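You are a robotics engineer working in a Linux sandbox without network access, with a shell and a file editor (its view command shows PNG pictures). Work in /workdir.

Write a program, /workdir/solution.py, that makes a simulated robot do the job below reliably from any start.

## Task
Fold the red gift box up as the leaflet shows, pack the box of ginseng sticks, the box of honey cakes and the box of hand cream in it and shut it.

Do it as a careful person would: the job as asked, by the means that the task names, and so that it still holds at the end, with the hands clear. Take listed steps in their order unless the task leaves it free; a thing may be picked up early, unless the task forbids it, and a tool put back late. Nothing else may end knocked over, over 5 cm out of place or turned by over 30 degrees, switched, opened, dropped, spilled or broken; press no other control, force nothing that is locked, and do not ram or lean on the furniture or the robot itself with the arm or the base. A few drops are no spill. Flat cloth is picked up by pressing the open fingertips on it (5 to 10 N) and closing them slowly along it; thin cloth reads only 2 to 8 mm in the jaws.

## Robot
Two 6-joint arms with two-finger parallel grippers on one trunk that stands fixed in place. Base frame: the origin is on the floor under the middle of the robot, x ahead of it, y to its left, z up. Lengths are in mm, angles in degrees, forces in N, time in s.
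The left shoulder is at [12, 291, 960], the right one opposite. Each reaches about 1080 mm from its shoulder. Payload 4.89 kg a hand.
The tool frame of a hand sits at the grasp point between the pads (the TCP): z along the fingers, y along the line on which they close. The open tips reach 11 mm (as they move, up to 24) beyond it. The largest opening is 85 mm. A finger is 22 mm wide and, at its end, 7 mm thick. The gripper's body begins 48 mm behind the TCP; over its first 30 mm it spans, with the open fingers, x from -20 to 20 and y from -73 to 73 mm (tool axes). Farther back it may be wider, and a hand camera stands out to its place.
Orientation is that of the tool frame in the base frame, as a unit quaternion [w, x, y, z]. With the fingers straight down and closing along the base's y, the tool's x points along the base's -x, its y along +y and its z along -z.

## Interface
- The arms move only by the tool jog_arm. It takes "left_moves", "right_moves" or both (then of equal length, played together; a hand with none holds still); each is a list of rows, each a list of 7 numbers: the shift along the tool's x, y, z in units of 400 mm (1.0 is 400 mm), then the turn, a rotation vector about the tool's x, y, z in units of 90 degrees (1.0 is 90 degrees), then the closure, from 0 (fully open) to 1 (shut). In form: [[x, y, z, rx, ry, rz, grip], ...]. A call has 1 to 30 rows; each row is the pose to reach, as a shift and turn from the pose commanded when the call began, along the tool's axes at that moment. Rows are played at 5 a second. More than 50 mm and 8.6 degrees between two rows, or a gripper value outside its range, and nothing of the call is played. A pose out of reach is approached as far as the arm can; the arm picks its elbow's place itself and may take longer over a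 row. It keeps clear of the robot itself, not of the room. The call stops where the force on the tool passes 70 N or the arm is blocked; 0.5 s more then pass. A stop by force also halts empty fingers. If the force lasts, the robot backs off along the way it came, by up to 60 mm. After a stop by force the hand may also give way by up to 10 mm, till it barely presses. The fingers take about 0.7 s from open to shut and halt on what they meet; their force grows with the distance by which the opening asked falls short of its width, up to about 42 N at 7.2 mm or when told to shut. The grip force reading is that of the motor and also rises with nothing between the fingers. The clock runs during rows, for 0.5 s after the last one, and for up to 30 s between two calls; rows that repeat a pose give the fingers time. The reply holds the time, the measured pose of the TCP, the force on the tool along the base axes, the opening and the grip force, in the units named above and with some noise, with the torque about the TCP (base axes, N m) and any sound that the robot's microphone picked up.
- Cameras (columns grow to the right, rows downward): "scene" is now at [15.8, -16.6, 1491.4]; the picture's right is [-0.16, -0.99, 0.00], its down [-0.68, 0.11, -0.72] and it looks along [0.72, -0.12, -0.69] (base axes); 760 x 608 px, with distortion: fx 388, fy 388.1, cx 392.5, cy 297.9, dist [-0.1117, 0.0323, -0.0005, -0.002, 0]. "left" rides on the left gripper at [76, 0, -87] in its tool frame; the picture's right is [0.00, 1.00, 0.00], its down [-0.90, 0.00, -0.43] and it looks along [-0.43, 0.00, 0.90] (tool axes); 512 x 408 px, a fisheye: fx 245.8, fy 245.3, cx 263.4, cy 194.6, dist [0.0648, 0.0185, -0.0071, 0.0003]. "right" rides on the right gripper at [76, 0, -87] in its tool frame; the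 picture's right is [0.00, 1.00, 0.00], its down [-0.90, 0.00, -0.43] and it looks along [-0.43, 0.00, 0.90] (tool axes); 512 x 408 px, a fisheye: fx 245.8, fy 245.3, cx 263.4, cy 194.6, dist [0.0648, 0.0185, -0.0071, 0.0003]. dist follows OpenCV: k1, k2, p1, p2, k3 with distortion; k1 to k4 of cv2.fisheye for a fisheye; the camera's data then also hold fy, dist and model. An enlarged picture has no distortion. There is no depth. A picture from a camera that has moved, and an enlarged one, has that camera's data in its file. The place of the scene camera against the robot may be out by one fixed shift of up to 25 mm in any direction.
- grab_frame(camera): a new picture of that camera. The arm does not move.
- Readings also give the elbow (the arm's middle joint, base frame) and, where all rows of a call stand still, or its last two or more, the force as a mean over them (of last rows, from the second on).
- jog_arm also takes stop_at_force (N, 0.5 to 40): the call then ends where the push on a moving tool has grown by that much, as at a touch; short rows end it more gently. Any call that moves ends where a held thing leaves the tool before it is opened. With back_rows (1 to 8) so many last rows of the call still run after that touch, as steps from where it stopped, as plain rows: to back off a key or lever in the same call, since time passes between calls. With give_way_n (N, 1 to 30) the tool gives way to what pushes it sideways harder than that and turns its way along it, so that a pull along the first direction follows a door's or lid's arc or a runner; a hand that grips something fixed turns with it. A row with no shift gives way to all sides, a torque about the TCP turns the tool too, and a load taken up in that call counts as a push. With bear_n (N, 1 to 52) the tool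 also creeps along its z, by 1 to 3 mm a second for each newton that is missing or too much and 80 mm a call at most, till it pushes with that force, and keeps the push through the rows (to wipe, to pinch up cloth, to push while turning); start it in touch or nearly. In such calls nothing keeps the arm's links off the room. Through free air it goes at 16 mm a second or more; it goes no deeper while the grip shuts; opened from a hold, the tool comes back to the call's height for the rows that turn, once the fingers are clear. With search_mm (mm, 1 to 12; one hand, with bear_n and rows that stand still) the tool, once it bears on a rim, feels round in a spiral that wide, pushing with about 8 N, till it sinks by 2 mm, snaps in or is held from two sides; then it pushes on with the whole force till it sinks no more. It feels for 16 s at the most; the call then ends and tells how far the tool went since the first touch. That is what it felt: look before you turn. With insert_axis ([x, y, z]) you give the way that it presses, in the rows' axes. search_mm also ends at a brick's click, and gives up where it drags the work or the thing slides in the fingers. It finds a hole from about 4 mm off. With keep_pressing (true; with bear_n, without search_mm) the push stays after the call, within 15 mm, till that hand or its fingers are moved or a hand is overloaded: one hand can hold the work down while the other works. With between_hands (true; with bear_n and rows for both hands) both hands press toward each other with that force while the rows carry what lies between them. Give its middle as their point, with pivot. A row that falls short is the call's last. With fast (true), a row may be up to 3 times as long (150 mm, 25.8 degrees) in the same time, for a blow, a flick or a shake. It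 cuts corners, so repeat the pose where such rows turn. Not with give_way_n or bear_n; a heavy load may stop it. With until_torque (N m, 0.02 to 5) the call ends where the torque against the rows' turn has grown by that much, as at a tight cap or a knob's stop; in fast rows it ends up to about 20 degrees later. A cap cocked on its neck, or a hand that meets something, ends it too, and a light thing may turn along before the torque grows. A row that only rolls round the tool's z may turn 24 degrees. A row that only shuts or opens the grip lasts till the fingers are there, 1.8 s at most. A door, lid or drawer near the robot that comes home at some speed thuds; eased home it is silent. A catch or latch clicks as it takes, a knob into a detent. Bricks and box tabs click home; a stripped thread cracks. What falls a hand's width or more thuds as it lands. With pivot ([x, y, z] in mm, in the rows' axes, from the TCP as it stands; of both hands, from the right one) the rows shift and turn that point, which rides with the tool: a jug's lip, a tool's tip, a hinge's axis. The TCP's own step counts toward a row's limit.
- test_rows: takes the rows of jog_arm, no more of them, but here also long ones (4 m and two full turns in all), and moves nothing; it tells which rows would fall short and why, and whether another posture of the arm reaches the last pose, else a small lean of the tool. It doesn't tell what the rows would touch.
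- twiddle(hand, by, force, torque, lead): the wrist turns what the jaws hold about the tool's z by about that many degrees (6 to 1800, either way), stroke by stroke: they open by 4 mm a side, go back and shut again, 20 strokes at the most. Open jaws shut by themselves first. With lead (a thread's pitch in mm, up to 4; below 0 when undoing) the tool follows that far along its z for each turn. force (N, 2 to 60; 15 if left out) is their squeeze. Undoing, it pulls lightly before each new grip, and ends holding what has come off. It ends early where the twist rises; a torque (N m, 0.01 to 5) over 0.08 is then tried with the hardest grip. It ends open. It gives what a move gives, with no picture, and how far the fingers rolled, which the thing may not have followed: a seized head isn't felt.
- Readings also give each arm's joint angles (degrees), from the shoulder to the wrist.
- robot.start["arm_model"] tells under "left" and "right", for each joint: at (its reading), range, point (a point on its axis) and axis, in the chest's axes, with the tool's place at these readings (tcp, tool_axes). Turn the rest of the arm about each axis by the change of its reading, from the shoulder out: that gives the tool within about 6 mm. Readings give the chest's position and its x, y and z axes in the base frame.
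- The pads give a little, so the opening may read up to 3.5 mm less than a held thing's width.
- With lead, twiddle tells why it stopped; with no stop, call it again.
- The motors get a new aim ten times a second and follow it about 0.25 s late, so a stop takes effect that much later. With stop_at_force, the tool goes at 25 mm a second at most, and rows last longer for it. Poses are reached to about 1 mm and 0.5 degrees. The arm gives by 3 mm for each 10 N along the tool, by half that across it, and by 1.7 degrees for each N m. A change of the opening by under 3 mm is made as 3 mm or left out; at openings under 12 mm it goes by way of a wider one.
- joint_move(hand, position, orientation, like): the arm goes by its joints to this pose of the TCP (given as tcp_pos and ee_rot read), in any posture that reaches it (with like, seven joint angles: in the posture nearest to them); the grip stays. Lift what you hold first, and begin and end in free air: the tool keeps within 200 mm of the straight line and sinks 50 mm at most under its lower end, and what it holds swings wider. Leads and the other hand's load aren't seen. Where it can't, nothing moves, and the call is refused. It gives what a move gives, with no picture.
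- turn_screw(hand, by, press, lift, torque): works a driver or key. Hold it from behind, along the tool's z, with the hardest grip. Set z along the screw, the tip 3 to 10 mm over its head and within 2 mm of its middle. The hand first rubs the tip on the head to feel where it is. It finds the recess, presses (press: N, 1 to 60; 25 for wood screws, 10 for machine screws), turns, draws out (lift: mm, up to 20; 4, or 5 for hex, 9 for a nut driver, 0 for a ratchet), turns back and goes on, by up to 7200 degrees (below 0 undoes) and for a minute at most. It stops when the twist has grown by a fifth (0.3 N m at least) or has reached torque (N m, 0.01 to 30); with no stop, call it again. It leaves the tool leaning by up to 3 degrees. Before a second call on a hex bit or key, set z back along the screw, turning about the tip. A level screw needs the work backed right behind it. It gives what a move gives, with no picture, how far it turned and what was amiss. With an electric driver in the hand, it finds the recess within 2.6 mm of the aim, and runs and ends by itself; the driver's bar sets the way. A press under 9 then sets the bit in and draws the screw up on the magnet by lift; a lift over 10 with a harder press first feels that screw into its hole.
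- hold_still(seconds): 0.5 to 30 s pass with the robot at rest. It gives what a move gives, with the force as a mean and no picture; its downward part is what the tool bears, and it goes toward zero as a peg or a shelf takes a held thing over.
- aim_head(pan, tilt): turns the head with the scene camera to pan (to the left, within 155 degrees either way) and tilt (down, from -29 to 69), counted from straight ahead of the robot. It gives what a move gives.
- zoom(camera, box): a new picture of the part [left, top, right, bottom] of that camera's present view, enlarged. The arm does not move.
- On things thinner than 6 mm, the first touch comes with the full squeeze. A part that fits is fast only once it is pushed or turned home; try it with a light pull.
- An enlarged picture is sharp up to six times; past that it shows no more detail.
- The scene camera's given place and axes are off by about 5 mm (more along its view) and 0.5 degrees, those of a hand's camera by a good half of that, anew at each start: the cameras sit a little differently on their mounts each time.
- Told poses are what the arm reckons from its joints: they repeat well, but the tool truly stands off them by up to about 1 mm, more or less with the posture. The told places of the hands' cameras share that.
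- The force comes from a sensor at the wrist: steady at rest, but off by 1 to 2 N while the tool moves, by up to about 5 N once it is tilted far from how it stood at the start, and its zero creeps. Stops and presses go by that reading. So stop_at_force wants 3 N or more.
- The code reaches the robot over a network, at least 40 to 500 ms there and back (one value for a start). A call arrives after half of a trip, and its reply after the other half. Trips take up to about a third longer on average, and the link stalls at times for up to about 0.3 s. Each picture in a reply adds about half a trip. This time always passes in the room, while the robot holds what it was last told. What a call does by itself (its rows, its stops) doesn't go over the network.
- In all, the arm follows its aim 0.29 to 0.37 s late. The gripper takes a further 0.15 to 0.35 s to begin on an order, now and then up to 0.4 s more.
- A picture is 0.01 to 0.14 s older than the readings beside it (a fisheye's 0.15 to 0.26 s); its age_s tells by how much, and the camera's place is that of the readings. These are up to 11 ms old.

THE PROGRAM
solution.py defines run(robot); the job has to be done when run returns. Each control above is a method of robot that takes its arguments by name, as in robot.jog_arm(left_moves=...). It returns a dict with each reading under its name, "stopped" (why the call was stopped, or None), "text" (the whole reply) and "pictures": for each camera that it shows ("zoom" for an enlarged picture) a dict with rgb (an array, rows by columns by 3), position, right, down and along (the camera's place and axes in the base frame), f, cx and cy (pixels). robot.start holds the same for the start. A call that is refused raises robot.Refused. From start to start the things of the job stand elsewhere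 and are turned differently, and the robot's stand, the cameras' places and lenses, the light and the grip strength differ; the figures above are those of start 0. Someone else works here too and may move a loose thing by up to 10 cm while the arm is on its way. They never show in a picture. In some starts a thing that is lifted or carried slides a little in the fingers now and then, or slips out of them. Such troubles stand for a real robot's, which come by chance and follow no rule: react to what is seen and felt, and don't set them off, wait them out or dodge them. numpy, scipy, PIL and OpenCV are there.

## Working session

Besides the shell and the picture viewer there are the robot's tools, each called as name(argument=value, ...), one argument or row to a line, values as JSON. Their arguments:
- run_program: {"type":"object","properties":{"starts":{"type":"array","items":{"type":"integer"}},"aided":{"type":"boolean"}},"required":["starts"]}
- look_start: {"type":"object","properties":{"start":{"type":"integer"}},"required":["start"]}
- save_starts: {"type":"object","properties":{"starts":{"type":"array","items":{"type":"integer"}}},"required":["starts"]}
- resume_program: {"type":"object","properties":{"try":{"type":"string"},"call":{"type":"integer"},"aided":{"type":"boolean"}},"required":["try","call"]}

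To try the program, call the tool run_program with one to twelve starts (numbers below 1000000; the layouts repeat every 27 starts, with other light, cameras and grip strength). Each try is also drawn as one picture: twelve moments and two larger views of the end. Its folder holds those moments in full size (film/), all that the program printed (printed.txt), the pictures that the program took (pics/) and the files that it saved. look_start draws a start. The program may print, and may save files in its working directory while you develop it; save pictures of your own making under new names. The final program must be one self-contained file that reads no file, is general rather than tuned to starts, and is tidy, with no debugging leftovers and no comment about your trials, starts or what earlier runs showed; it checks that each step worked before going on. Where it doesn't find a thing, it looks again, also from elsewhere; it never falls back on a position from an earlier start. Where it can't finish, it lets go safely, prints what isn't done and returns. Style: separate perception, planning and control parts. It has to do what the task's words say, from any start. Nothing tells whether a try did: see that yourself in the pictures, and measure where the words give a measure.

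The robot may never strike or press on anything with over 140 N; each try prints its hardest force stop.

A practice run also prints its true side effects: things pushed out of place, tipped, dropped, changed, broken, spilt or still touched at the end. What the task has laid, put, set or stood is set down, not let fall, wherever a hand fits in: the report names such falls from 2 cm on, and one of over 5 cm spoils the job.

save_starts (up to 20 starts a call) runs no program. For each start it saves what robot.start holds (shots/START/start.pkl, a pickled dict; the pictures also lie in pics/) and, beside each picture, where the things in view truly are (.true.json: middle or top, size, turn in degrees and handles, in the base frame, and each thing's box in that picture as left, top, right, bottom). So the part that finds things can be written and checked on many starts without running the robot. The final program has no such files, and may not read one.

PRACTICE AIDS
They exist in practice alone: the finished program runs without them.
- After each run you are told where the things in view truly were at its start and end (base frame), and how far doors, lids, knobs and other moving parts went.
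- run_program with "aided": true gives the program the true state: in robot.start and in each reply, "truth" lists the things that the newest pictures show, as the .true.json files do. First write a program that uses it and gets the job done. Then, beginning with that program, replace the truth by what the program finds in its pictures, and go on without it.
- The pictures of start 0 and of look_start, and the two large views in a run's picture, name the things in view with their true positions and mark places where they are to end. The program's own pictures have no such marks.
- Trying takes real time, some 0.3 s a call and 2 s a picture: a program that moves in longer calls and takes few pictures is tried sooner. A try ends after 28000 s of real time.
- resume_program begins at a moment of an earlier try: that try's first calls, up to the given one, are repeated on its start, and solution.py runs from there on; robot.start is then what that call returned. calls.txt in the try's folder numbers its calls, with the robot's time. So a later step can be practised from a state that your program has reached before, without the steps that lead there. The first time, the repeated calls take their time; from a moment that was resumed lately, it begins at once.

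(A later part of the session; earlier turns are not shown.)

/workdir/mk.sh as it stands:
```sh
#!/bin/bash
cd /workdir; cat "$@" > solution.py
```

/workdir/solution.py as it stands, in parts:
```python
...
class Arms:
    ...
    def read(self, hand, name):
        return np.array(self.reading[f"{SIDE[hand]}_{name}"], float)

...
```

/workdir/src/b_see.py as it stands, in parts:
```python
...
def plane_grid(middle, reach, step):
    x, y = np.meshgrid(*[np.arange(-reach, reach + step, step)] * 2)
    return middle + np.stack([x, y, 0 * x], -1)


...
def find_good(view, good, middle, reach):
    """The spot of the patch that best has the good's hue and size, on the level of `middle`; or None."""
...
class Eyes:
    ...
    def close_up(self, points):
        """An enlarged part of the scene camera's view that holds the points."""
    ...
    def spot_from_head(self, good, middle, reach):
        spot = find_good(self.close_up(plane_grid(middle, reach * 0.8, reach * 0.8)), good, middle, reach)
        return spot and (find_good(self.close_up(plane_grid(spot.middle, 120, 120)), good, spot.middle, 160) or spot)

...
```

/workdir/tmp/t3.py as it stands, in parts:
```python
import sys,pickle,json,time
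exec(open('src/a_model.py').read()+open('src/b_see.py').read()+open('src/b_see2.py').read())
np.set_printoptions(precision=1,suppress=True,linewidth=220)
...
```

```bash
cd /workdir && cat src/a_model.py src/d_control.py; cat tmp/g4.py; cat dev/hook.py
```

```text
"""Folds the red gift box, packs the three small boxes in it and shuts it.

The box frame lies on the table under the middle of the box's floor: x runs along the long
side to the right, y towards the lid, z up. Lengths are in mm, angles in degrees, forces in N.
A fold angle is 0 on the flat blank and 90 on the finished box.
"""
import re
from dataclasses import dataclass, field, replace
from functools import partial
from typing import NamedTuple

import cv2
import numpy as np
from scipy.spatial.transform import Rotation


# ======================================================================================
# Geometry, and the things of the job
# ======================================================================================

def vec(*values):
    return np.array(values, float)


def sind(degrees):
    return np.sin(np.radians(degrees))


def cosd(degrees):
    return np.cos(np.radians(degrees))


def unit(v):
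    return v / np.linalg.norm(v, axis=-1, keepdims=True)


def wrap(degrees):
    return (degrees + 180) % 360 - 180


def turn(axis, degrees):
    return cv2.Rodrigues(np.radians(degrees) * np.asarray(axis, float))[0]


def direction(degrees):
    return vec(cosd(degrees), sind(degrees), 0)


class Mishap(Exception):
    """Something didn't go as planned; the step has to be begun again or given up."""


X, Y, Z = np.eye(3)
LEFT, RIGHT = -1, 1
FRONT, BACK = -1, 1
SIDE = {LEFT: "left", RIGHT: "right"}
WALL = {FRONT: "front", BACK: "back"}

CARD = 3.0          # thickness
WALL_Y = 59.0       # hinges of the front and back walls
EAR_X = 95.0        # hinges of the ears
SIDE_X = 98.3       # hinges of the outer side walls
WING_X = 87.0       # hinges of the lid's wings
RIM_Z = 76.5        # the lid's hinge on the finished box
LID_LENGTH = 114.4


class Panel(NamedTuple):
    """A convex piece of the blank. Each corner comes with the kind of the edge that starts there:
    "c" is cut, "f" is a fold and "-" is not straight enough to be measured."""
    parent: str
    hinge: tuple
    axis: np.ndarray
    corners: list
    edges: str


def blank_panels():
    def oblong(x, y0, y1):
        return [(-x, y0), (x, y0), (x, y1), (-x, y1)]

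    flap = [(81, 248.4), (81, 299), (78.6, 308), (72, 314.6), (63, 317)]
    panels = {
        "floor": Panel("", (0, 0), X, oblong(SIDE_X, -WALL_Y, WALL_Y), "ffff"),
        "front": Panel("floor", (0, -WALL_Y), -X, [(96, -59), (-96, -59), (-96, -134.5), (-12, -134.5),
                                                   (12, -134.5), (96, -134.5)], "ffc-cf"),
        "back": Panel("floor", (0, WALL_Y), X, oblong(96, WALL_Y, 134), "ffff"),
        "lid": Panel("back", (0, 134), X, oblong(WING_X, 134, 248.4), "ffff"),
        "flap": Panel("lid", (0, 248.4), X, flap + [(-x, y) for x, y in flap[::-1]], "cccccccccf"),
    }
    ear = [(95, 62), (146, 62.5), (149, 66), (149, 117), (125, 130.5), (95, 132)]
    wing = [(87, 138), (98, 139), (120, 149), (140, 168), (152, 187), (152, 219), (87, 243)]
    outer = [(SIDE_X, -60.5), (173.3, -60.5), (173.3, 60.5), (SIDE_X, 60.5)]
    strip = [(173.3, -57), (180.1, -57), (180.1, 57), (173.3, 57)]
    inner = [(180.1, -57), (254, -53), (254, -17), (254, 17), (254, 53), (180.1, 57)]
    for side, name in SIDE.items():
        parts = [("front ear", "front", EAR_X, [(x, -y) for x, y in ear], "c-cccf"),
                 ("back ear", "back", EAR_X, ear, "c-cccf"),
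                 ("wing", "lid", WING_X, wing, "ccccccf"),
                 ("outer", "floor", SIDE_X, outer, "cfcf"),
                 ("strip", f"{name} outer", 173.3, strip, "----"),
                 ("inner", f"{name} strip", 180.1, inner, "c-c-cf")]
        for part, parent, x, corners, edges in parts:
            panels[f"{name} {part}"] = Panel(parent, (side * x, 0), -side * Y,
                                             [(side * a, b) for a, b in corners], edges)
    return panels


PANELS = blank_panels()


@dataclass
class Box:
    """Where the gift box is in the base frame, and how far its panels are folded."""
    origin: np.ndarray
    yaw: float
    folds: dict = field(default_factory=lambda: dict.fromkeys(PANELS, 0.0))

    @property
    def axes(self):
        return turn(Z, self.yaw)

    def to_base(self, points):
        return self.origin + np.asarray(points, float) @ self.axes.T

    def from_base(self, points):
        return (points - self.origin) @ self.axes

    def folded(self, folds):
        return replace(self, folds={**self.folds, **folds})

    def placements(self):
        """Rotations and shifts that take each panel from the flat blank to the base frame."""
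        placed = {"": (self.axes, self.origin)}
        for name, panel in PANELS.items():
            rotation, shift = placed[panel.parent]
            hinge = vec(*panel.hinge, CARD / 2)
            fold = turn(panel.axis, self.folds[name])
            placed[name] = rotation @ fold, shift + rotation @ (hinge - fold @ hinge)
        return tuple(np.array([placed[name][k] for name in PANELS]) for k in (0, 1))


class Good(NamedTuple):
    name: str
    length: float
    width: float
    hue: float      # see Tones


class Spot(NamedTuple):
    """Where a good lies: the middle of its top face and the direction of its length."""
    middle: np.ndarray
    heading: float


GOODS = [Good("box of ginseng sticks", 125, 54, 274),
         Good("box of honey cakes", 110, 52, 126),
         Good("box of hand cream", 120, 42, 170)]
GOOD_HEIGHT = 17.0
TRAY_FLOOR = 4.0
ROUGH_TABLE_HEIGHT = 725.0      # only to start the search; the cameras and the fingers measure it



# ======================================================================================
# Control
# ======================================================================================

ROWS_PER_CALL = 30
SHIFT_UNIT, TURN_UNIT = 400.0, 90.0
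STIFFNESS = 3.3     # N/mm along the tool


class Aim(NamedTuple):
    """What a row of jog_arm commands, in the base frame."""
    tcp: np.ndarray
    axes: np.ndarray
    gap: float


def rows_between(start, aims, step):
    """Aims no more than `step` mm and 8 degrees apart, from `start` through the given ones."""
    rows = []
    for aim in aims:
        swing = Rotation.from_matrix(start.axes.T @ aim.axes).as_rotvec()
        count = int(max(np.linalg.norm(aim.tcp - start.tcp) / step, np.degrees(np.linalg.norm(swing)) / 8)) + 1
        for share in np.arange(1, count + 1) / count:
            rows.append(Aim(start.tcp + share * (aim.tcp - start.tcp),
                            start.axes @ Rotation.from_rotvec(share * swing).as_matrix(),
                            start.gap + share * (aim.gap - start.gap)))
        start = aim
    return rows


def jog_row(start, aim):
    shift = start.axes.T @ (aim.tcp - start.tcp) / SHIFT_UNIT
    swing = Rotation.from_matrix(start.axes.T @ aim.axes).as_rotvec(degrees=True) / TURN_UNIT
    return [float(v) for v in (*shift, *swing, np.clip(1 - aim.gap / FULL_GAP, 0, 1))]


class Arms:
    """Moves the hands through poses given in `frame`, and reads what they feel in that frame."""

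    def __init__(self, robot, frame):
        self.robot, self.frame = robot, frame
        self.reading, self.clicks = robot.start, 0
        self.aims = {hand: self.measured(hand, min(self.gap(hand), FULL_GAP)) for hand in SIDE}
        self.unsure = set()     # hands whose commanded pose was lost in a stop

    def read(self, hand, name):
        return np.array(self.reading[f"{SIDE[hand]}_{name}"], float)

    def measured(self, hand, gap):
        axes = Rotation.from_quat(np.roll(self.read(hand, "ee_rot"), -1)).as_matrix()
        return Aim(self.read(hand, "tcp_pos"), axes, gap)

    def in_frame(self, aim):
        return Pose(aim.tcp + aim.axes[:, 2] * tip_reach(aim.gap), aim.axes, aim.gap).in_frame(self.frame)

    def pose(self, hand):
        return self.in_frame(self.aims[hand])

    def tip(self, hand):
        return self.in_frame(self.measured(hand, self.aims[hand].gap)).tip

    def gap(self, hand):
        return float(self.read(hand, "finger_gap"))

    def force(self, hand):
        return self.read(hand, "contact_force") @ self.frame.axes

    def is_loaded(self, hand):
        return np.linalg.norm(self.force(hand)) > 3.5

    def take(self, reply):
        self.reading = reply
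        self.clicks += sum(line.count("click") for line in reply["text"].splitlines() if line.startswith("heard"))

    def wait(self, seconds):
        self.take(self.robot.hold_still(seconds=seconds))

    def go(self, hand, *poses, **options):
        return self.go_together({hand: poses}, **options)

    def go_together(self, ways, step=40.0, limit=None):
        """Returns False if the push grew by `limit` on the way. Any other hindrance is a mishap."""
        ways = {hand: [Aim(pose.tcp, pose.axes, pose.gap) for pose in (p.in_base(self.frame) for p in way)]
                for hand, way in ways.items()}
        while any(ways.values()):
            self.recover_aims()
            ways = {hand: rows_between(self.aims[hand], way, step) for hand, way in ways.items() if way}
            resting = {hand: [aim] for hand, aim in self.aims.items() if hand not in ways and self.is_loaded(hand)}
            count = min(max(map(len, ways.values())), ROWS_PER_CALL)
            played, stop = self.play({hand: (way + way[-1:] * count)[:count] for hand, way in ways.items()}, limit)
            touched = "as much as was asked" in stop
            if stop and not touched and "left the tool" not in stop:
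                raise Mishap(stop)
            if stop and resting:
                self.play(resting)
            if touched:
                return False
            ways = {hand: way[min(played, len(way) - bool(stop)):] for hand, way in ways.items()}
        return True

    def play(self, rows, limit=None):
        """One call of jog_arm. Returns how many rows were played, and why it stopped if it did.
        A stop makes the robot forget what both hands were aiming at."""
        moves = {f"{SIDE[hand]}_moves": [jog_row(self.aims[hand], aim) for aim in aims] for hand, aims in rows.items()}
        self.take(self.robot.jog_arm(**moves, **({"stop_at_force": limit} if limit else {})))
        shortfall = re.search(r"\w+ hand out of reach.*", self.reading["text"])
        stop = self.reading["stopped"] or (shortfall[0] if shortfall else "")
        row = re.search(r"row (\d+)", stop)
        played = int(row[1]) if row else max(map(len, rows.values()))
        self.aims.update({hand: aims[played - 1] for hand, aims in rows.items()})
        if stop:
            self.aims = {hand: self.measured(hand, aim.gap) for hand, aim in self.aims.items()}
            self.unsure = set(SIDE)
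        return played, stop

    def recover_aims(self):
        """A hand at rest in free air stands where it is commanded."""
        if not all(map(self.is_loaded, self.unsure)):
            self.wait(0.5)
            for hand in [hand for hand in self.unsure if not self.is_loaded(hand)]:
                self.aims[hand] = self.measured(hand, self.aims[hand].gap)
                self.unsure.remove(hand)

    def set_gap(self, hand, gap):
        self.go(hand, *[self.pose(hand).opened(gap)] * 4)

    def press(self, hand, contact, force):
        """Bears down with the force where the fingers are expected to touch at the pose `contact`."""
        zero = self.force(hand)
        self.go(hand, contact.moved(z=6))
        pose = contact.moved(z=-force / 3.6)
        for _ in range(4):
            self.go(hand, pose, step=3)
            excess = self.force(hand) - zero - force * Z
            if np.linalg.norm(excess) < 0.12 * force + 1:
                break
            pose = pose.moved(*(excess / STIFFNESS))

    def land(self, poses, force):
        """Lowers the hands till each bears on the table with about that force.
        Returns for each the height at which it begins to touch, and the force reading in free air."""
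        self.go_together({hand: [pose.level(7)] for hand, pose in poses.items()})
        zeros = {hand: self.force(hand) for hand in poses}
        heights = dict.fromkeys(poses, 2.0)
        for _ in range(8):
            self.go_together({hand: [pose.level(heights[hand])] for hand, pose in poses.items()}, step=3)
            loads = {hand: (self.force(hand) - zeros[hand])[2] for hand in poses}
            touch = {hand: heights[hand] + loads[hand] / STIFFNESS for hand in poses}
            if all(abs(load - force) < 1.2 for load in loads.values()):
                return touch, zeros
            heights = {hand: touch[hand] - (1.8 if loads[hand] < 0.8 else force / STIFFNESS) for hand in poses}
        raise Mishap("the fingers find no table")

    def bear_on_edge(self, hand, pose_at, force, outward):
        """Presses a pad on an edge of the flat card. Returns the squeeze that gives the force."""
        clear = pose_at(0, -8)
        self.go(hand, clear.moved(z=100))
        touch, zeros = self.land({hand: clear}, 3.5)
        lift, squeeze = touch[hand] - 3 / STIFFNESS - clear.tip[2], force / 2.5
        for _ in range(6):
            self.go(hand, pose_at(0, squeeze).moved(z=lift), step=3)
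            missing = force - (self.force(hand) - zeros[hand]) @ outward
            if missing < 1:
                return squeeze
            squeeze += min(4, missing / 1.6)
        raise Mishap("the pad finds no edge")
exec(open('/workdir/dev/replay.py').read())
import time
D=[l for run in sorted(glob.glob('runs/039*'))+sorted(glob.glob('runs/04*')) for l in looks(os.path.basename(run)) if l['kind'] in('good','inbox') and l['files'][0]] if len(sys.argv)>1 else pickle.load(open('tmp/goods.pkl','rb'))
R={}; t0=time.time()
for l in D:
    v=views(l)[0]; g=[g for g in GOODS if g.name==l['good']][0]
    if l['kind']=='good':
        if not l['truth']: continue
        s=find_good(v,g,l['middle'],l['reach']); t=l['truth']; far=np.linalg.norm((l['middle']-t['centre'])[:2])>l['reach']-60
        if s is None:
            if not far: print('none',l['run'],l['n'],g.name,v.camera,l['reach'])
            continue
        e=np.r_[(s.middle-t['centre'])[:2]@turn(Z,t['yaw'])[:2,:2],(s.heading-t['yaw']+90)%180-90]; R.setdefault((g.name[7:12],v.camera),[]).append(e)
        if abs(e).max()>(4 if v.camera=='right' else 16): print('off',l['run'],l['n'],g.name,v.camera,e)
    else: R.setdefault(('inbox',g.name[7:12]),[]).append([round(share_in_box(v,h,Box(*l['box']),l['height']),2) for h in GOODS])
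for k,a in sorted(R.items()):
    a=np.array(a)
    if k[0]=='inbox': print(k,a.T.tolist())
    else: print(k,len(a),'min',a.min(0),'mean',a.mean(0),'max',a.max(0))
print(time.time()-t0)


# ---------------------------------------------------------------- DEV HOOK (not in the final program)
import builtins, pickle, hashlib, sys, time, os, traceback
np.set_printoptions(precision=1, suppress=True, linewidth=220)
RESUME = None      # (run folder, step index)
STOP_AFTER = None
RESCUE = False
SKIP = ()
def log(*a):
    with open('log.txt', 'a') as f: builtins.print(*a, file=f)
def print(*a):
    builtins.print(*a); log('!!', *a)
TN = {'front': 'front wall', 'back': 'back wall', 'lid': 'lid', 'flap': 'tuck flap'}
for _s in SIDE.values():
    TN.update({f'{_s} front ear': f'{_s} front ear', f'{_s} back ear': f'{_s} back ear', f'{_s} wing': f'{_s} lid wing', f'{_s} outer': f'{_s} outer wall', f'{_s} strip': f'{_s} wall top', f'{_s} inner': f'{_s} inner wall'})
SH = {k: ''.join(w[0] for w in k.split()) if ' ' in k else {'front': 'F', 'back': 'B', 'lid': 'L', 'flap': 'T'}[k] for k in TN}
class Spy:
    def __init__(s, r): s.r = r; s.start = r.start; s.n = 0; s.T = {}; s.now = {}; s.fresh = set(); s.take(r.start)
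    def take(s, rep):
        s.now = {t['name'].replace('red gift box ', ''): t for t in rep.get('truth', [])}; s.T.update(s.now); s.fresh |= set(s.now); s.t = rep.get('time_s', getattr(s, 't', 0)); return rep
    def __getattr__(s, k):
        f = getattr(s.r, k)
        if k == 'Refused': return f
        def call(**a):
            s.n += 1; return s.take(f(**a))
        return call
def true_box(spy):
    b = spy.T.get('red gift box')
    if not b: return None
    yaw = b['yaw']; c = vec(*b['centre'])
    return Box(vec(c[0], c[1], 725), yaw, {**dict.fromkeys(PANELS, 0.), **{k: float(spy.T[n]['now']) for k, n in TN.items() if n in spy.T}})
def folds(f): return ' '.join(f'{SH[k]}={v:.0f}' for k, v in f.items() if k in SH and abs(v) > 2.5)
SPY = None; LOOKS = []
_take = Arms.take
def take(self, reply):
    _take(self, reply); fr = sys._getframe(1)
    while fr.f_code.co_name in ('go', 'go_together', 'wait', 'set_gap', 'play'): fr = fr.f_back
    tip = lambda h: self.in_frame(self.measured(h, min(max(self.gap(h), 0), 85))).tip
    o = f"#{SPY.n} {fr.f_code.co_name}:{fr.f_lineno - fr.f_code.co_firstlineno}"
    for h in SIDE:
        if np.linalg.norm(tip(h) - self.at_home_tip(h)) > 22: o += f" {SIDE[h][0]}{tip(h)} F{self.force(h)} g{self.gap(h):.0f}"
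    ch = {k: float(SPY.now[n]['now']) for k, n in TN.items() if n in SPY.now and abs(SPY.now[n]['now'] - self.box_seen.get(k, 0)) > 2.5}
    self.box_seen.update(ch); o += ' | ' + ' '.join(f'{SH[k]}={v:.0f}' for k, v in ch.items())
    for n in ['red gift box'] + [g.name for g in GOODS]:
        t = SPY.now.get(n)
        if t:
            v = vec(*t['centre'], t['yaw'], t['tilt'])
            if abs(v - self.box_seen.get(n, 0)).max() > 2.5: self.box_seen[n] = v; o += f" {n[7:12] if n[0] == 'b' else 'BOX'}{self.frame.from_base(v[:3])}y{v[3] - self.frame.yaw:.0f}t{v[4]:.0f}"
    if fr.f_code.co_name in ('carry', 'put_in', 'put_down'):
        m = self.measured(RIGHT, 0)
        for g in GOODS:
            t = SPY.now.get(g.name)
            if t and np.linalg.norm(t['centre'] - m.tcp) < 75 and self.gap(RIGHT) < g.width + 3: o += f" INHAND{(t['centre'] - m.tcp) @ m.axes} grip{float(self.read(RIGHT, 'gripper_force')):.0f}"
    log(o, (reply['stopped'] or '')[11:75], *[l[:200] for l in reply['text'].split('\n') if 'reach' in l or 'heard' in l])
Arms.take = take; Arms.box_seen = {}; Arms.at_home_tip = lambda self, h: watch_pose(h).tip
def pic_id(v): return v.camera, hashlib.md5(np.ascontiguousarray(v.picture['rgb'], np.uint8).tobytes()).hexdigest()
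PICS = []
_vi = View.__init__
def vi(self, camera, picture, mount): _vi(self, camera, picture, mount); PICS.append(pic_id(self))
View.__init__ = vi
_bv = Eyes.box_views
def bv(self, box): self.last = _bv(self, box); return self.last
Eyes.box_views = bv
def keep(**k):
    LOOKS.append(dict(k, n=SPY.n)); pickle.dump(LOOKS, open('looks.pkl', 'wb'))
def plain(b): return b and (b.origin, b.yaw, b.folds)
_track = Eyes.track
def track(self, box, doubts):
    t0 = time.process_time(); SPY.fresh = set()
    try: found = _track(self, box, doubts)
    except Mishap: found = None
    tb = true_box(SPY); keep(kind='track', box=plain(box), doubts=doubts, found=plain(found), truth=plain(tb), mounts=dict(self.mounts), cal=self.calibrated, pics=[pic_id(v) for v in self.last])
    o = f'  LOOK#{SPY.n} {time.process_time() - t0:.1f}s '
    if found: o += f"{found.origin} {found.yaw:.1f} moved{box.from_base(found.origin)[:2]} sup{[tuple(map(int, support([v], found))) for v in self.last]} " + ' '.join(f'{SH[k]}={found.folds[k]:.0f}' for k in doubts)
    else: o += 'FAILED'
    if tb and found:
        e = tb.from_base(found.origin); o += f" ERR{e} y{found.yaw - tb.yaw:.1f} " + ' '.join(f'{SH[k]}{found.folds[k] - tb.folds[k]:+.0f}' for k in TN if TN[k] in SPY.fresh and abs(found.folds[k] - tb.folds[k]) > 4)
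    if tb and RESCUE and (not found or np.linalg.norm(e[:2]) > (4 if self.calibrated else 8) or any(abs(found.folds[k] - tb.folds[k]) > 7 for k in doubts)):
        o += ' RESCUED'; found = tb
    log(o)
    if not found: raise Mishap("the gift box can't be made out")
    return found
Eyes.track = track
_cal = Eyes.calibrate
def cal(self, box, views):
    m0 = dict(self.mounts); found = _cal(self, box, views); tb = true_box(SPY)
    keep(kind='cal', box=plain(box), found=plain(found), truth=plain(tb), mounts=m0, pics=[pic_id(v) for v in views] + PICS[-1:])
    log(f'  CAL {found.origin} {found.yaw:.1f}', tb and f'ERR{tb.from_base(found.origin)} y{found.yaw - tb.yaw:.1f}', *[f'{k}{np.round(v, 2).tolist()}' for k, v in self.mounts.items()]); return found
Eyes.calibrate = cal
_fg = find_good
def find_good(view, good, middle, reach):
    s = _fg(view, good, middle, reach); t = SPY.T.get(good.name)
    keep(kind='good', good=good.name, middle=middle, reach=reach, found=s and tuple(s), truth=t, mounts={view.camera: np.r_[view.told_axes @ (view.position - view.picture['position']), np.degrees(cv2.Rodrigues(view.axes @ view.told_axes.T)[0].ravel())]}, pics=[pic_id(view)])
    log(f'  GOOD#{SPY.n} {good.name[7:12]} {view.camera} r{reach}', s and f'{s.middle} {s.heading:.0f}', t and s and f"ERR{(s.middle - t['centre'])[:2] @ turn(Z, t['yaw'])[:2, :2]} y{(s.heading - t['yaw'] + 90) % 180 - 90:.1f}"); return s
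_sib = Eyes.sees_in_box
def sib(self, good, box, height, hand=None):
    r = _sib(self, good, box, height, hand); keep(kind='inbox', good=good.name, box=plain(box), height=height, found=r, mounts=dict(self.mounts), pics=PICS[-1:]); log(f'  INBOX {good.name} {r}'); return r
Eyes.sees_in_box = sib
_sp = Eyes.sees_past
def sp(self, hand, points):
    r = _sp(self, hand, points); keep(kind='past', points=points, found=r, mounts=dict(self.mounts), pics=PICS[-1:]); log(f'  PAST {hand} {r}'); return r
Eyes.sees_past = sp
HOLDS = [HOLD_FOR_CREASE, HOLD_TO_TIP, HOLD_FOR_LID, HOLD_FOR_FRONT, HOLD_FOR_BACK, *HOLD_ASTRIDE.values(), *PINCH.values(), HOLD_ON_RIM]
_attempt = Job.attempt
def attempt(self, name, step):
    k = [n for n, _ in self.steps()].index(name)
    if RESUME and k < RESUME[1]: return True
    if RESUME and k == RESUME[1]:
        S = pickle.load(open(RESUME[0] + f'/state{k}.pkl', 'rb')); SPY.n = S['n']; SPY.T = {**S['T'], **SPY.T}
        self.home, self.box = Box(*S['home']), Box(*S['box']); self.held = None if S['held'] is None else HOLDS[S['held']]; self.vacated = S['vacated'] and Spot(*S['vacated'])
        self.eyes.mounts, self.eyes.calibrated, self.eyes.scene = S['mounts'], S['cal'], S['scene'] and dict(S['scene'], rgb=np.zeros((608, 760, 3), np.uint8))
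        self.arms.aims = {h: Aim(*a) for h, a in S['aims'].items()}; self.arms.unsure = S['unsure']; self.arms.clicks = S['clicks']
    if k in SKIP: return True
    if STOP_AFTER is not None and k > STOP_AFTER: return False
    S = dict(t=SPY.t, tcp=self.arms.read(RIGHT, 'tcp_pos'), n=SPY.n, T=SPY.T, home=plain(self.home), box=plain(self.box), held=next((i for i, h in enumerate(HOLDS) if h is self.held), None), vacated=self.vacated and tuple(self.vacated), mounts=self.eyes.mounts, cal=self.eyes.calibrated,
             scene=self.eyes.scene and dict(self.eyes.scene, rgb=None), aims={h: tuple(a) for h, a in self.arms.aims.items()}, unsure=self.arms.unsure, clicks=self.arms.clicks, model=SPY.start['arm_model'], chest=SPY.start['chest position'])
    pickle.dump(S, open(f'state{k}.pkl', 'wb')); log(f'== STEP {k} after call {SPY.n} t={self.arms.reading["time_s"]} real={time.time() - T0:.0f}: {name}')
    return _attempt(self, name, step)
Job.attempt = attempt
_run = run; T0 = time.time()
def run(robot):
    global SPY, RESUME
    SPY = Spy(robot)
    if robot.start.get('time_s', 1) > 0:
        import glob
        now = robot.start['time_s'] if 'time_s' in robot.start else None; best = (9e9,)
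        for f in sorted(glob.glob('/workdir/runs/*/state*.pkl')):
            S = pickle.load(open(f, 'rb'))
            if 't' not in S: continue
            d = abs(S['t'] - now) + 0.01 * np.linalg.norm(S['tcp'] - robot.start['right_tcp_pos'])
            if d <= best[0]: best = (d, os.path.dirname(f), int(os.path.basename(f)[5:-4]))
        RESUME = best[1:]; log('RESUME', best)
    if RESUME:
        S = pickle.load(open(RESUME[0] + f'/state{RESUME[1]}.pkl', 'rb')); SPY.start = dict(robot.start, arm_model=S['model']); SPY.start['chest position'] = S['chest']
        if 'left_tcp_pos' not in SPY.start: SPY.start.update(robot.hold_still(seconds=.5)); pickle.dump(dict(S, n=S['n'] + 1), open('resumed.pkl', 'wb'))
    try: _run(SPY)
    except Exception: log(traceback.format_exc()); raise
    log(f'== END call {SPY.n} real={time.time() - T0:.0f}')
```

```bash
cd /workdir && grep -h "GOOD#.*scene" runs/0[34]*/log.txt | awk '{print $2,$3,$4,($5=="None"?"None":"found")}' | sort | uniq -c; grep -B1 "scene r160 None" runs/0[34]*/log.txt | cut -c1-200
```

```text
     28 ginse scene r160 found
      2 ginse scene r330 None
     28 ginse scene r330 found
     24 hand scene r160 found
      1 hand scene r330 None
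     24 hand scene r330 found
      4 honey scene r160 None
     34 honey scene r160 found
     12 honey scene r330 None
     38 honey scene r330 found
runs/040_start117/log.txt-  GOOD#111 honey scene r330 [ 527.7 -199.7  746. ] 135 ERR[261.8 -54.9] y44.0
runs/040_start117/log.txt:  GOOD#112 honey scene r160 None None
--
runs/048_start104/log.txt-  GOOD#134 honey scene r330 [1019.2  -41.2  745.9] 96 ERR[-26.1 453.6] y-5.9
runs/048_start104/log.txt:  GOOD#135 honey scene r160 None None
--
runs/048_start104/log.txt-  GOOD#149 honey scene r330 [1019.2  -41.1  745.9] 96 ERR[-26.2 453.6] y-5.9
runs/048_start104/log.txt:  GOOD#150 honey scene r160 None None
--
runs/048_start104/log.txt-  GOOD#164 honey scene r330 [1019.2  -39.8  745.9] 96 ERR[-27.5 453.8] y-5.7
runs/048_start104/log.txt:  GOOD#165 honey scene r160 None None
```

```bash
cd /workdir && python3 - <<'E'
import re
p='src/b_see.py'; s=open(p).read()
s=s.replace("""        return spot and (find_good(self.close_up(plane_grid(spot.middle, 120, 120)), good, spot.middle, 160) or spot)""","""        return spot and find_good(self.close_up(plane_grid(spot.middle, 120, 120)), good, spot.middle, 160)""")
open(p,'w').write(s)
E
./mk.sh src/*.py && python3 -m pyflakes solution.py; wc solution.py; cp -r src bak/src049
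```

```text
 1783  9601 81951 solution.py
python3.13: No module named pyflakes
```

run_program(
  starts=[203,204],
)

```text
start 203: the program ran to its end; ended at 904 s after 449 calls; force stops 0; side effects: none; picture: runs/049_start203/film.png
truly, at the start (base frame, mm): red gift box middle [732.0, -121.0, 726.0], turned -28.0 degrees; box of ginseng sticks middle [970.0, -413.0, 737.0], turned -34.0 degrees; red gift box inside top [734.0, -117.0, 728.0], turned -28.0 degrees; box of honey cakes middle [1022.0, -336.0, 737.0], turned -34.0 degrees; box of hand cream middle [1074.0, -260.0, 737.0], turned -34.0 degrees; red gift box right front ear middle [793.0, -262.0, 726.0], turned to -0.0 degrees (shut 90.0, open 0.0); red gift box left inner wall middle [541.0, -17.0, 726.0], turned to 0.0 degrees (shut 90.0, open 0.0); red gift box front wall middle [686.0, -205.0, 726.0], turned to 0.0 degrees (shut 90.0, open 0.0); red gift box left wall top middle [576.0, -36.0, 726.0], turned to 0.0 degrees (shut 90.0, open 0.0); red gift box left back ear middle [670.0, 21.0, 726.0], turned to 0.0 degrees (shut 90.0, open 0.0); red gift box left lid wing middle [722.0, 102.0, 726.0], turned to 0.0 degrees (shut 90.0, open 0.0); red gift box left outer wall middle [612.0, -56.0, 726.0], turned to -0.0 degrees (shut 90.0, open 0.0); red gift box left front ear middle [580.0, -146.0, 726.0], turned to -0.0 degrees (shut 90.0, open 0.0); red gift box right outer wall middle [851.0, -186.0, 726.0], turned to -0.0 degrees (shut 90.0, open 0.0); red gift box right wall top middle [887.0, -205.0, 726.0], turned to 0.0 degrees (shut 90.0, open 0.0); red gift box back wall middle [778.0, -36.0, 726.0], turned to -0.0 degrees (shut 90.0, open 0.0)
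truly, at the end (base frame, mm): red gift box middle [582.0, 58.0, 726.0], turned -88.0 degrees; red gift box right wall top middle [586.0, -37.0, 801.0], turned to 92.4 degrees (shut 90.0, open 0.0); red gift box left wall top middle [579.0, 153.0, 801.0], turned to 92.4 degrees (shut 90.0, open 0.0); red gift box right front ear middle [553.0, -38.0, 763.0], turned to 89.5 degrees (shut 90.0, open 0.0); red gift box right outer wall middle [586.0, -40.0, 764.0], turned to 89.6 degrees (shut 90.0, open 0.0); red gift box left outer wall middle [579.0, 157.0, 764.0], turned to 89.6 degrees (shut 90.0, open 0.0); red gift box left front ear middle [546.0, 152.0, 763.0], turned to 89.5 degrees (shut 90.0, open 0.0); red gift box right inner wall middle [586.0, -33.0, 764.0], turned to 87.0 degrees (shut 90.0, open 0.0); red gift box left inner wall middle [579.0, 150.0, 764.0], turned to 87.1 degrees (shut 90.0, open 0.0); red gift box left lid wing middle [581.0, 143.0, 771.0], turned to 93.9 degrees (shut 90.0, open 0.0); red gift box right lid wing middle [587.0, -25.0, 771.0], turned to 96.3 degrees (shut 90.0, open 0.0); red gift box lid middle [583.0, 58.0, 799.0], turned to 91.3 degrees (shut 90.0, open 0.0); red gift box front wall middle [523.0, 56.0, 764.0], turned to 89.3 degrees (shut 90.0, open 0.0); red gift box tuck flap middle [526.0, 56.0, 763.0], turned to 88.3 degrees (shut 90.0, open 0.0); red gift box back wall middle [641.0, 61.0, 764.0], turned to 91.0 degrees (shut 90.0, open 0.0)
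truly, parts that move: red gift box right front ear turns from 90 (shut) to 0 (open) degrees: -0 at the start, -37.5 to 152.1 on the way, 89.5 at the end; red gift box left inner wall turns from 90 (shut) to 0 (open) degrees: 0 at the start, 0 to 98.4 on the way, 87.1 at the end; red gift box front wall turns from 90 (shut) to 0 (open) degrees: 0 at the start, 0 to 149.5 on the way, 89.3 at the end; red gift box left wall top turns from 90 (shut) to 0 (open) degrees: 0 at the start, -0.8 to 96 on the way, 92.4 at the end; red gift box left back ear turns from 90 (shut) to 0 (open) degrees: 0 at the start, -38.3 to 145.4 on the way, 89.5 at the end; red gift box left lid wing turns from 90 (shut) to 0 (open) degrees: 0 at the start, 0 to 160.2 on the way, 93.9 at the end; red gift box left outer wall turns from 90 (shut) to 0 (open) degrees: -0 at the start, -0 to 90.3 on the way, 89.6 at the end; red gift box left front ear turns from 90 (shut) to 0 (open) degrees: -0 at the start, -37.5 to 143.8 on the way, 89.5 at the end
Could not pack the box of ginseng sticks: it isn't in the fingers
The gift box is folded, packed and shut.

start 204: the program ran to its end; ended at 948 s after 415 calls; force stops 0; side effects: none; picture: runs/049_start204/film.png
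truly, at the start (base frame, mm): red gift box middle [673.0, -152.0, 726.0], turned -63.0 degrees; box of ginseng sticks middle [931.0, -417.0, 737.0], turned -58.0 degrees; red gift box inside top [677.0, -151.0, 728.0], turned -63.0 degrees; box of honey cakes middle [1008.0, -367.0, 737.0], turned -58.0 degrees; box of hand cream middle [1086.0, -318.0, 737.0], turned -58.0 degrees; red gift box left inner wall middle [575.0, 41.0, 726.0], turned to 0.0 degrees (shut 90.0, open 0.0); red gift box left wall top middle [593.0, 5.0, 726.0], turned to 0.0 degrees (shut 90.0, open 0.0); red gift box right front ear middle [643.0, -304.0, 726.0], turned to -0.0 degrees (shut 90.0, open 0.0); red gift box left outer wall middle [612.0, -31.0, 726.0], turned to -0.0 degrees (shut 90.0, open 0.0); red gift box left front ear middle [533.0, -87.0, 726.0], turned to -0.0 degrees (shut 90.0, open 0.0); red gift box front wall middle [587.0, -196.0, 726.0], turned to -0.0 degrees (shut 90.0, open 0.0); red gift box left back ear middle [703.0, -1.0, 726.0], turned to 0.0 degrees (shut 90.0, open 0.0); red gift box right outer wall middle [734.0, -274.0, 726.0], turned to -0.0 degrees (shut 90.0, open 0.0); red gift box left lid wing middle [792.0, 36.0, 726.0], turned to 0.0 degrees (shut 90.0, open 0.0); red gift box right wall top middle [753.0, -310.0, 726.0], turned to 0.0 degrees (shut 90.0, open 0.0); red gift box back wall middle [759.0, -109.0, 726.0], turned to -0.0 degrees (shut 90.0, open 0.0)
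truly, at the end (base frame, mm): red gift box middle [584.0, 54.0, 726.0], turned -90.0 degrees; red gift box right wall top middle [585.0, -42.0, 801.0], turned to 92.9 degrees (shut 90.0, open 0.0); red gift box left wall top middle [583.0, 149.0, 801.0], turned to 92.5 degrees (shut 90.0, open 0.0); red gift box right front ear middle [552.0, -42.0, 763.0], turned to 89.5 degrees (shut 90.0, open 0.0); red gift box right outer wall middle [585.0, -45.0, 764.0], turned to 89.7 degrees (shut 90.0, open 0.0); red gift box right inner wall middle [585.0, -38.0, 764.0], turned to 86.6 degrees (shut 90.0, open 0.0); red gift box right lid wing middle [587.0, -31.0, 771.0], turned to 95.1 degrees (shut 90.0, open 0.0); red gift box left outer wall middle [583.0, 152.0, 764.0], turned to 89.7 degrees (shut 90.0, open 0.0); red gift box left front ear middle [550.0, 148.0, 763.0], turned to 89.5 degrees (shut 90.0, open 0.0); red gift box left inner wall middle [583.0, 145.0, 764.0], turned to 86.9 degrees (shut 90.0, open 0.0); red gift box left lid wing middle [585.0, 137.0, 771.0], turned to 96.6 degrees (shut 90.0, open 0.0); red gift box lid middle [584.0, 54.0, 799.0], turned to 91.3 degrees (shut 90.0, open 0.0); red gift box front wall middle [525.0, 53.0, 764.0], turned to 89.3 degrees (shut 90.0, open 0.0); red gift box tuck flap middle [528.0, 53.0, 763.0], turned to 88.4 degrees (shut 90.0, open 0.0); red gift box back wall middle [642.0, 54.0, 764.0], turned to 91.0 degrees (shut 90.0, open 0.0)
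truly, parts that move: red gift box left inner wall turns from 90 (shut) to 0 (open) degrees: 0 at the start, 0 to 108.7 on the way, 86.9 at the end; red gift box left wall top turns from 90 (shut) to 0 (open) degrees: 0 at the start, -0.7 to 97.2 on the way, 92.5 at the end; red gift box right front ear turns from 90 (shut) to 0 (open) degrees: -0 at the start, -43 to 149.5 on the way, 89.5 at the end; red gift box left outer wall turns from 90 (shut) to 0 (open) degrees: -0 at the start, -0 to 90.3 on the way, 89.7 at the end; red gift box left front ear turns from 90 (shut) to 0 (open) degrees: -0 at the start, -43 to 144.5 on the way, 89.5 at the end; red gift box front wall turns from 90 (shut) to 0 (open) degrees: -0 at the start, -0 to 150.8 on the way, 89.3 at the end; red gift box left back ear turns from 90 (shut) to 0 (open) degrees: 0 at the start, -34.4 to 148.1 on the way, 89.5 at the end; red gift box right outer wall turns from 90 (shut) to 0 (open) degrees: -0 at the start, -0 to 90.3 on the way, 89.7 at the end
The gift box is folded, packed and shut.
```

```bash
cd /workdir && ls runs/049_start203 runs/049_start203/film && cat runs/049_start203/printed.txt; cp solution.py bak/solution049.py
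```

```text
runs/049_start203:
calls.txt
film
film.png
pics
printed.txt
solution.py

runs/049_start203/film:
00_0s.png
01_31s.png
02_60s.png
03_99s.png
04_148s.png
05_211s.png
06_273s.png
07_387s.png
08_538s.png
09_665s.png
10_789s.png
11_904s.png
Could not pack the box of ginseng sticks: it isn't in the fingers
The gift box is folded, packed and shut.
```

View /workdir/runs/049_start203/film.png

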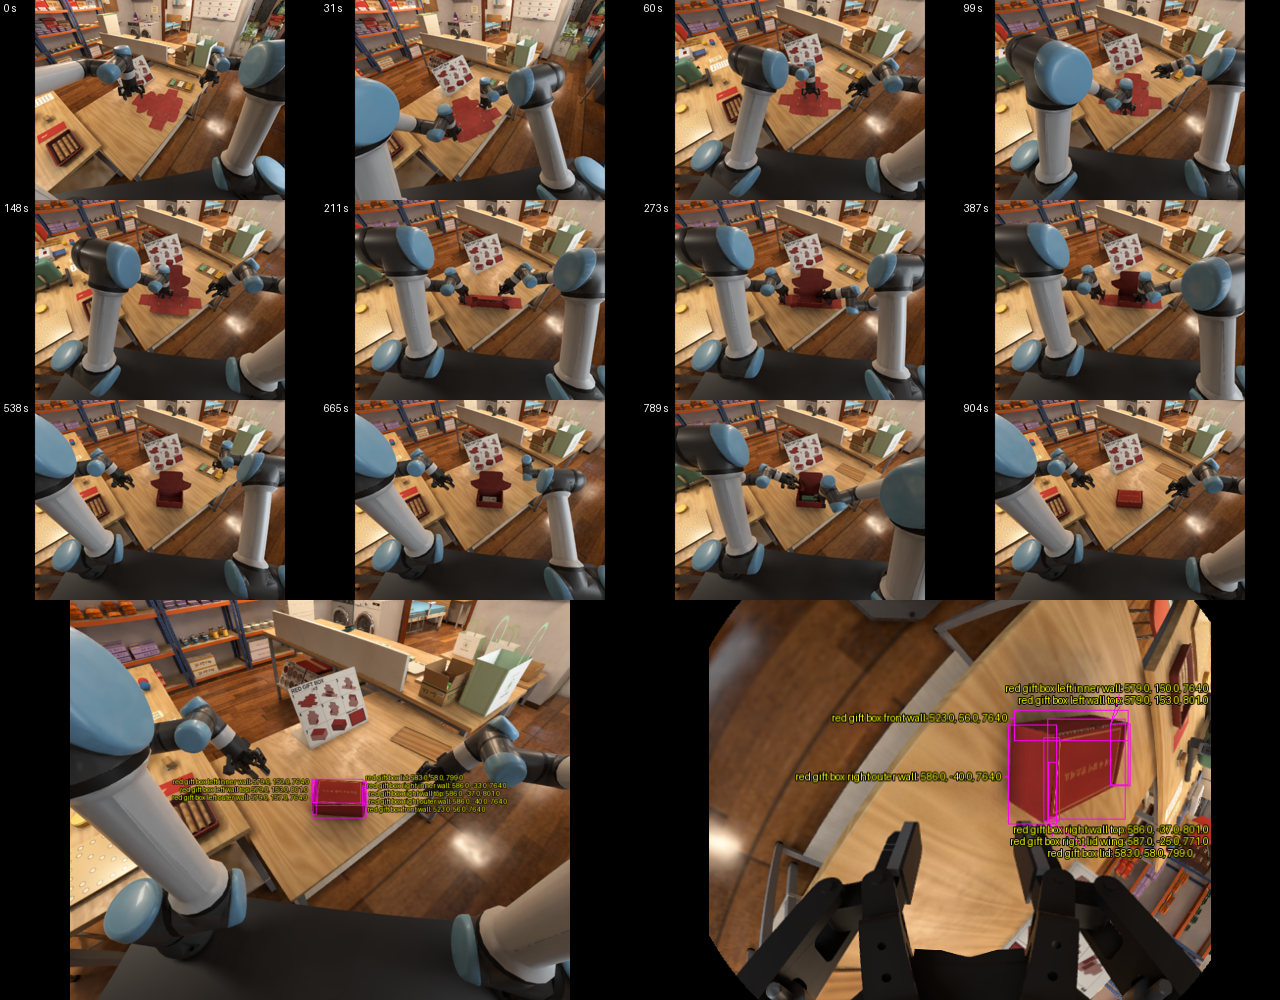

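```bash
cd /workdir && grep -n "left the tool\|thud" runs/049_start20[34]/calls.txt | cut -c1-250 | head; sed -n 225,262p runs/049_start203/calls.txt | cut -c1-170
```

```text
225 485.3 s zoom
226 491.5 s jog_arm
227 494.6 s jog_arm
228 501.6 s jog_arm
229 503.4 s jog_arm
230 505.7 s jog_arm
231 508.0 s jog_arm
232 509.7 s jog_arm
233 511.2 s jog_arm
234 512.9 s jog_arm
235 514.0 s jog_arm
236 517.3 s jog_arm
237 519.6 s jog_arm
238 519.8 s grab_frame
239 520.1 s grab_frame
240 520.5 s zoom
241 524.3 s jog_arm
242 526.7 s jog_arm
243 529.3 s jog_arm
244 532.5 s jog_arm
245 532.8 s grab_frame
246 533.1 s grab_frame
247 533.5 s zoom
248 534.1 s zoom
249 534.6 s zoom
250 537.7 s jog_arm
251 537.9 s grab_frame
252 539.4 s jog_arm
253 539.6 s grab_frame
254 541.9 s jog_arm
255 544.2 s jog_arm
256 545.5 s jog_arm
257 546.9 s jog_arm
258 548.1 s hold_still
259 549.2 s jog_arm
260 550.3 s jog_arm
261 553.0 s jog_arm
262 557.8 s jog_arm
```

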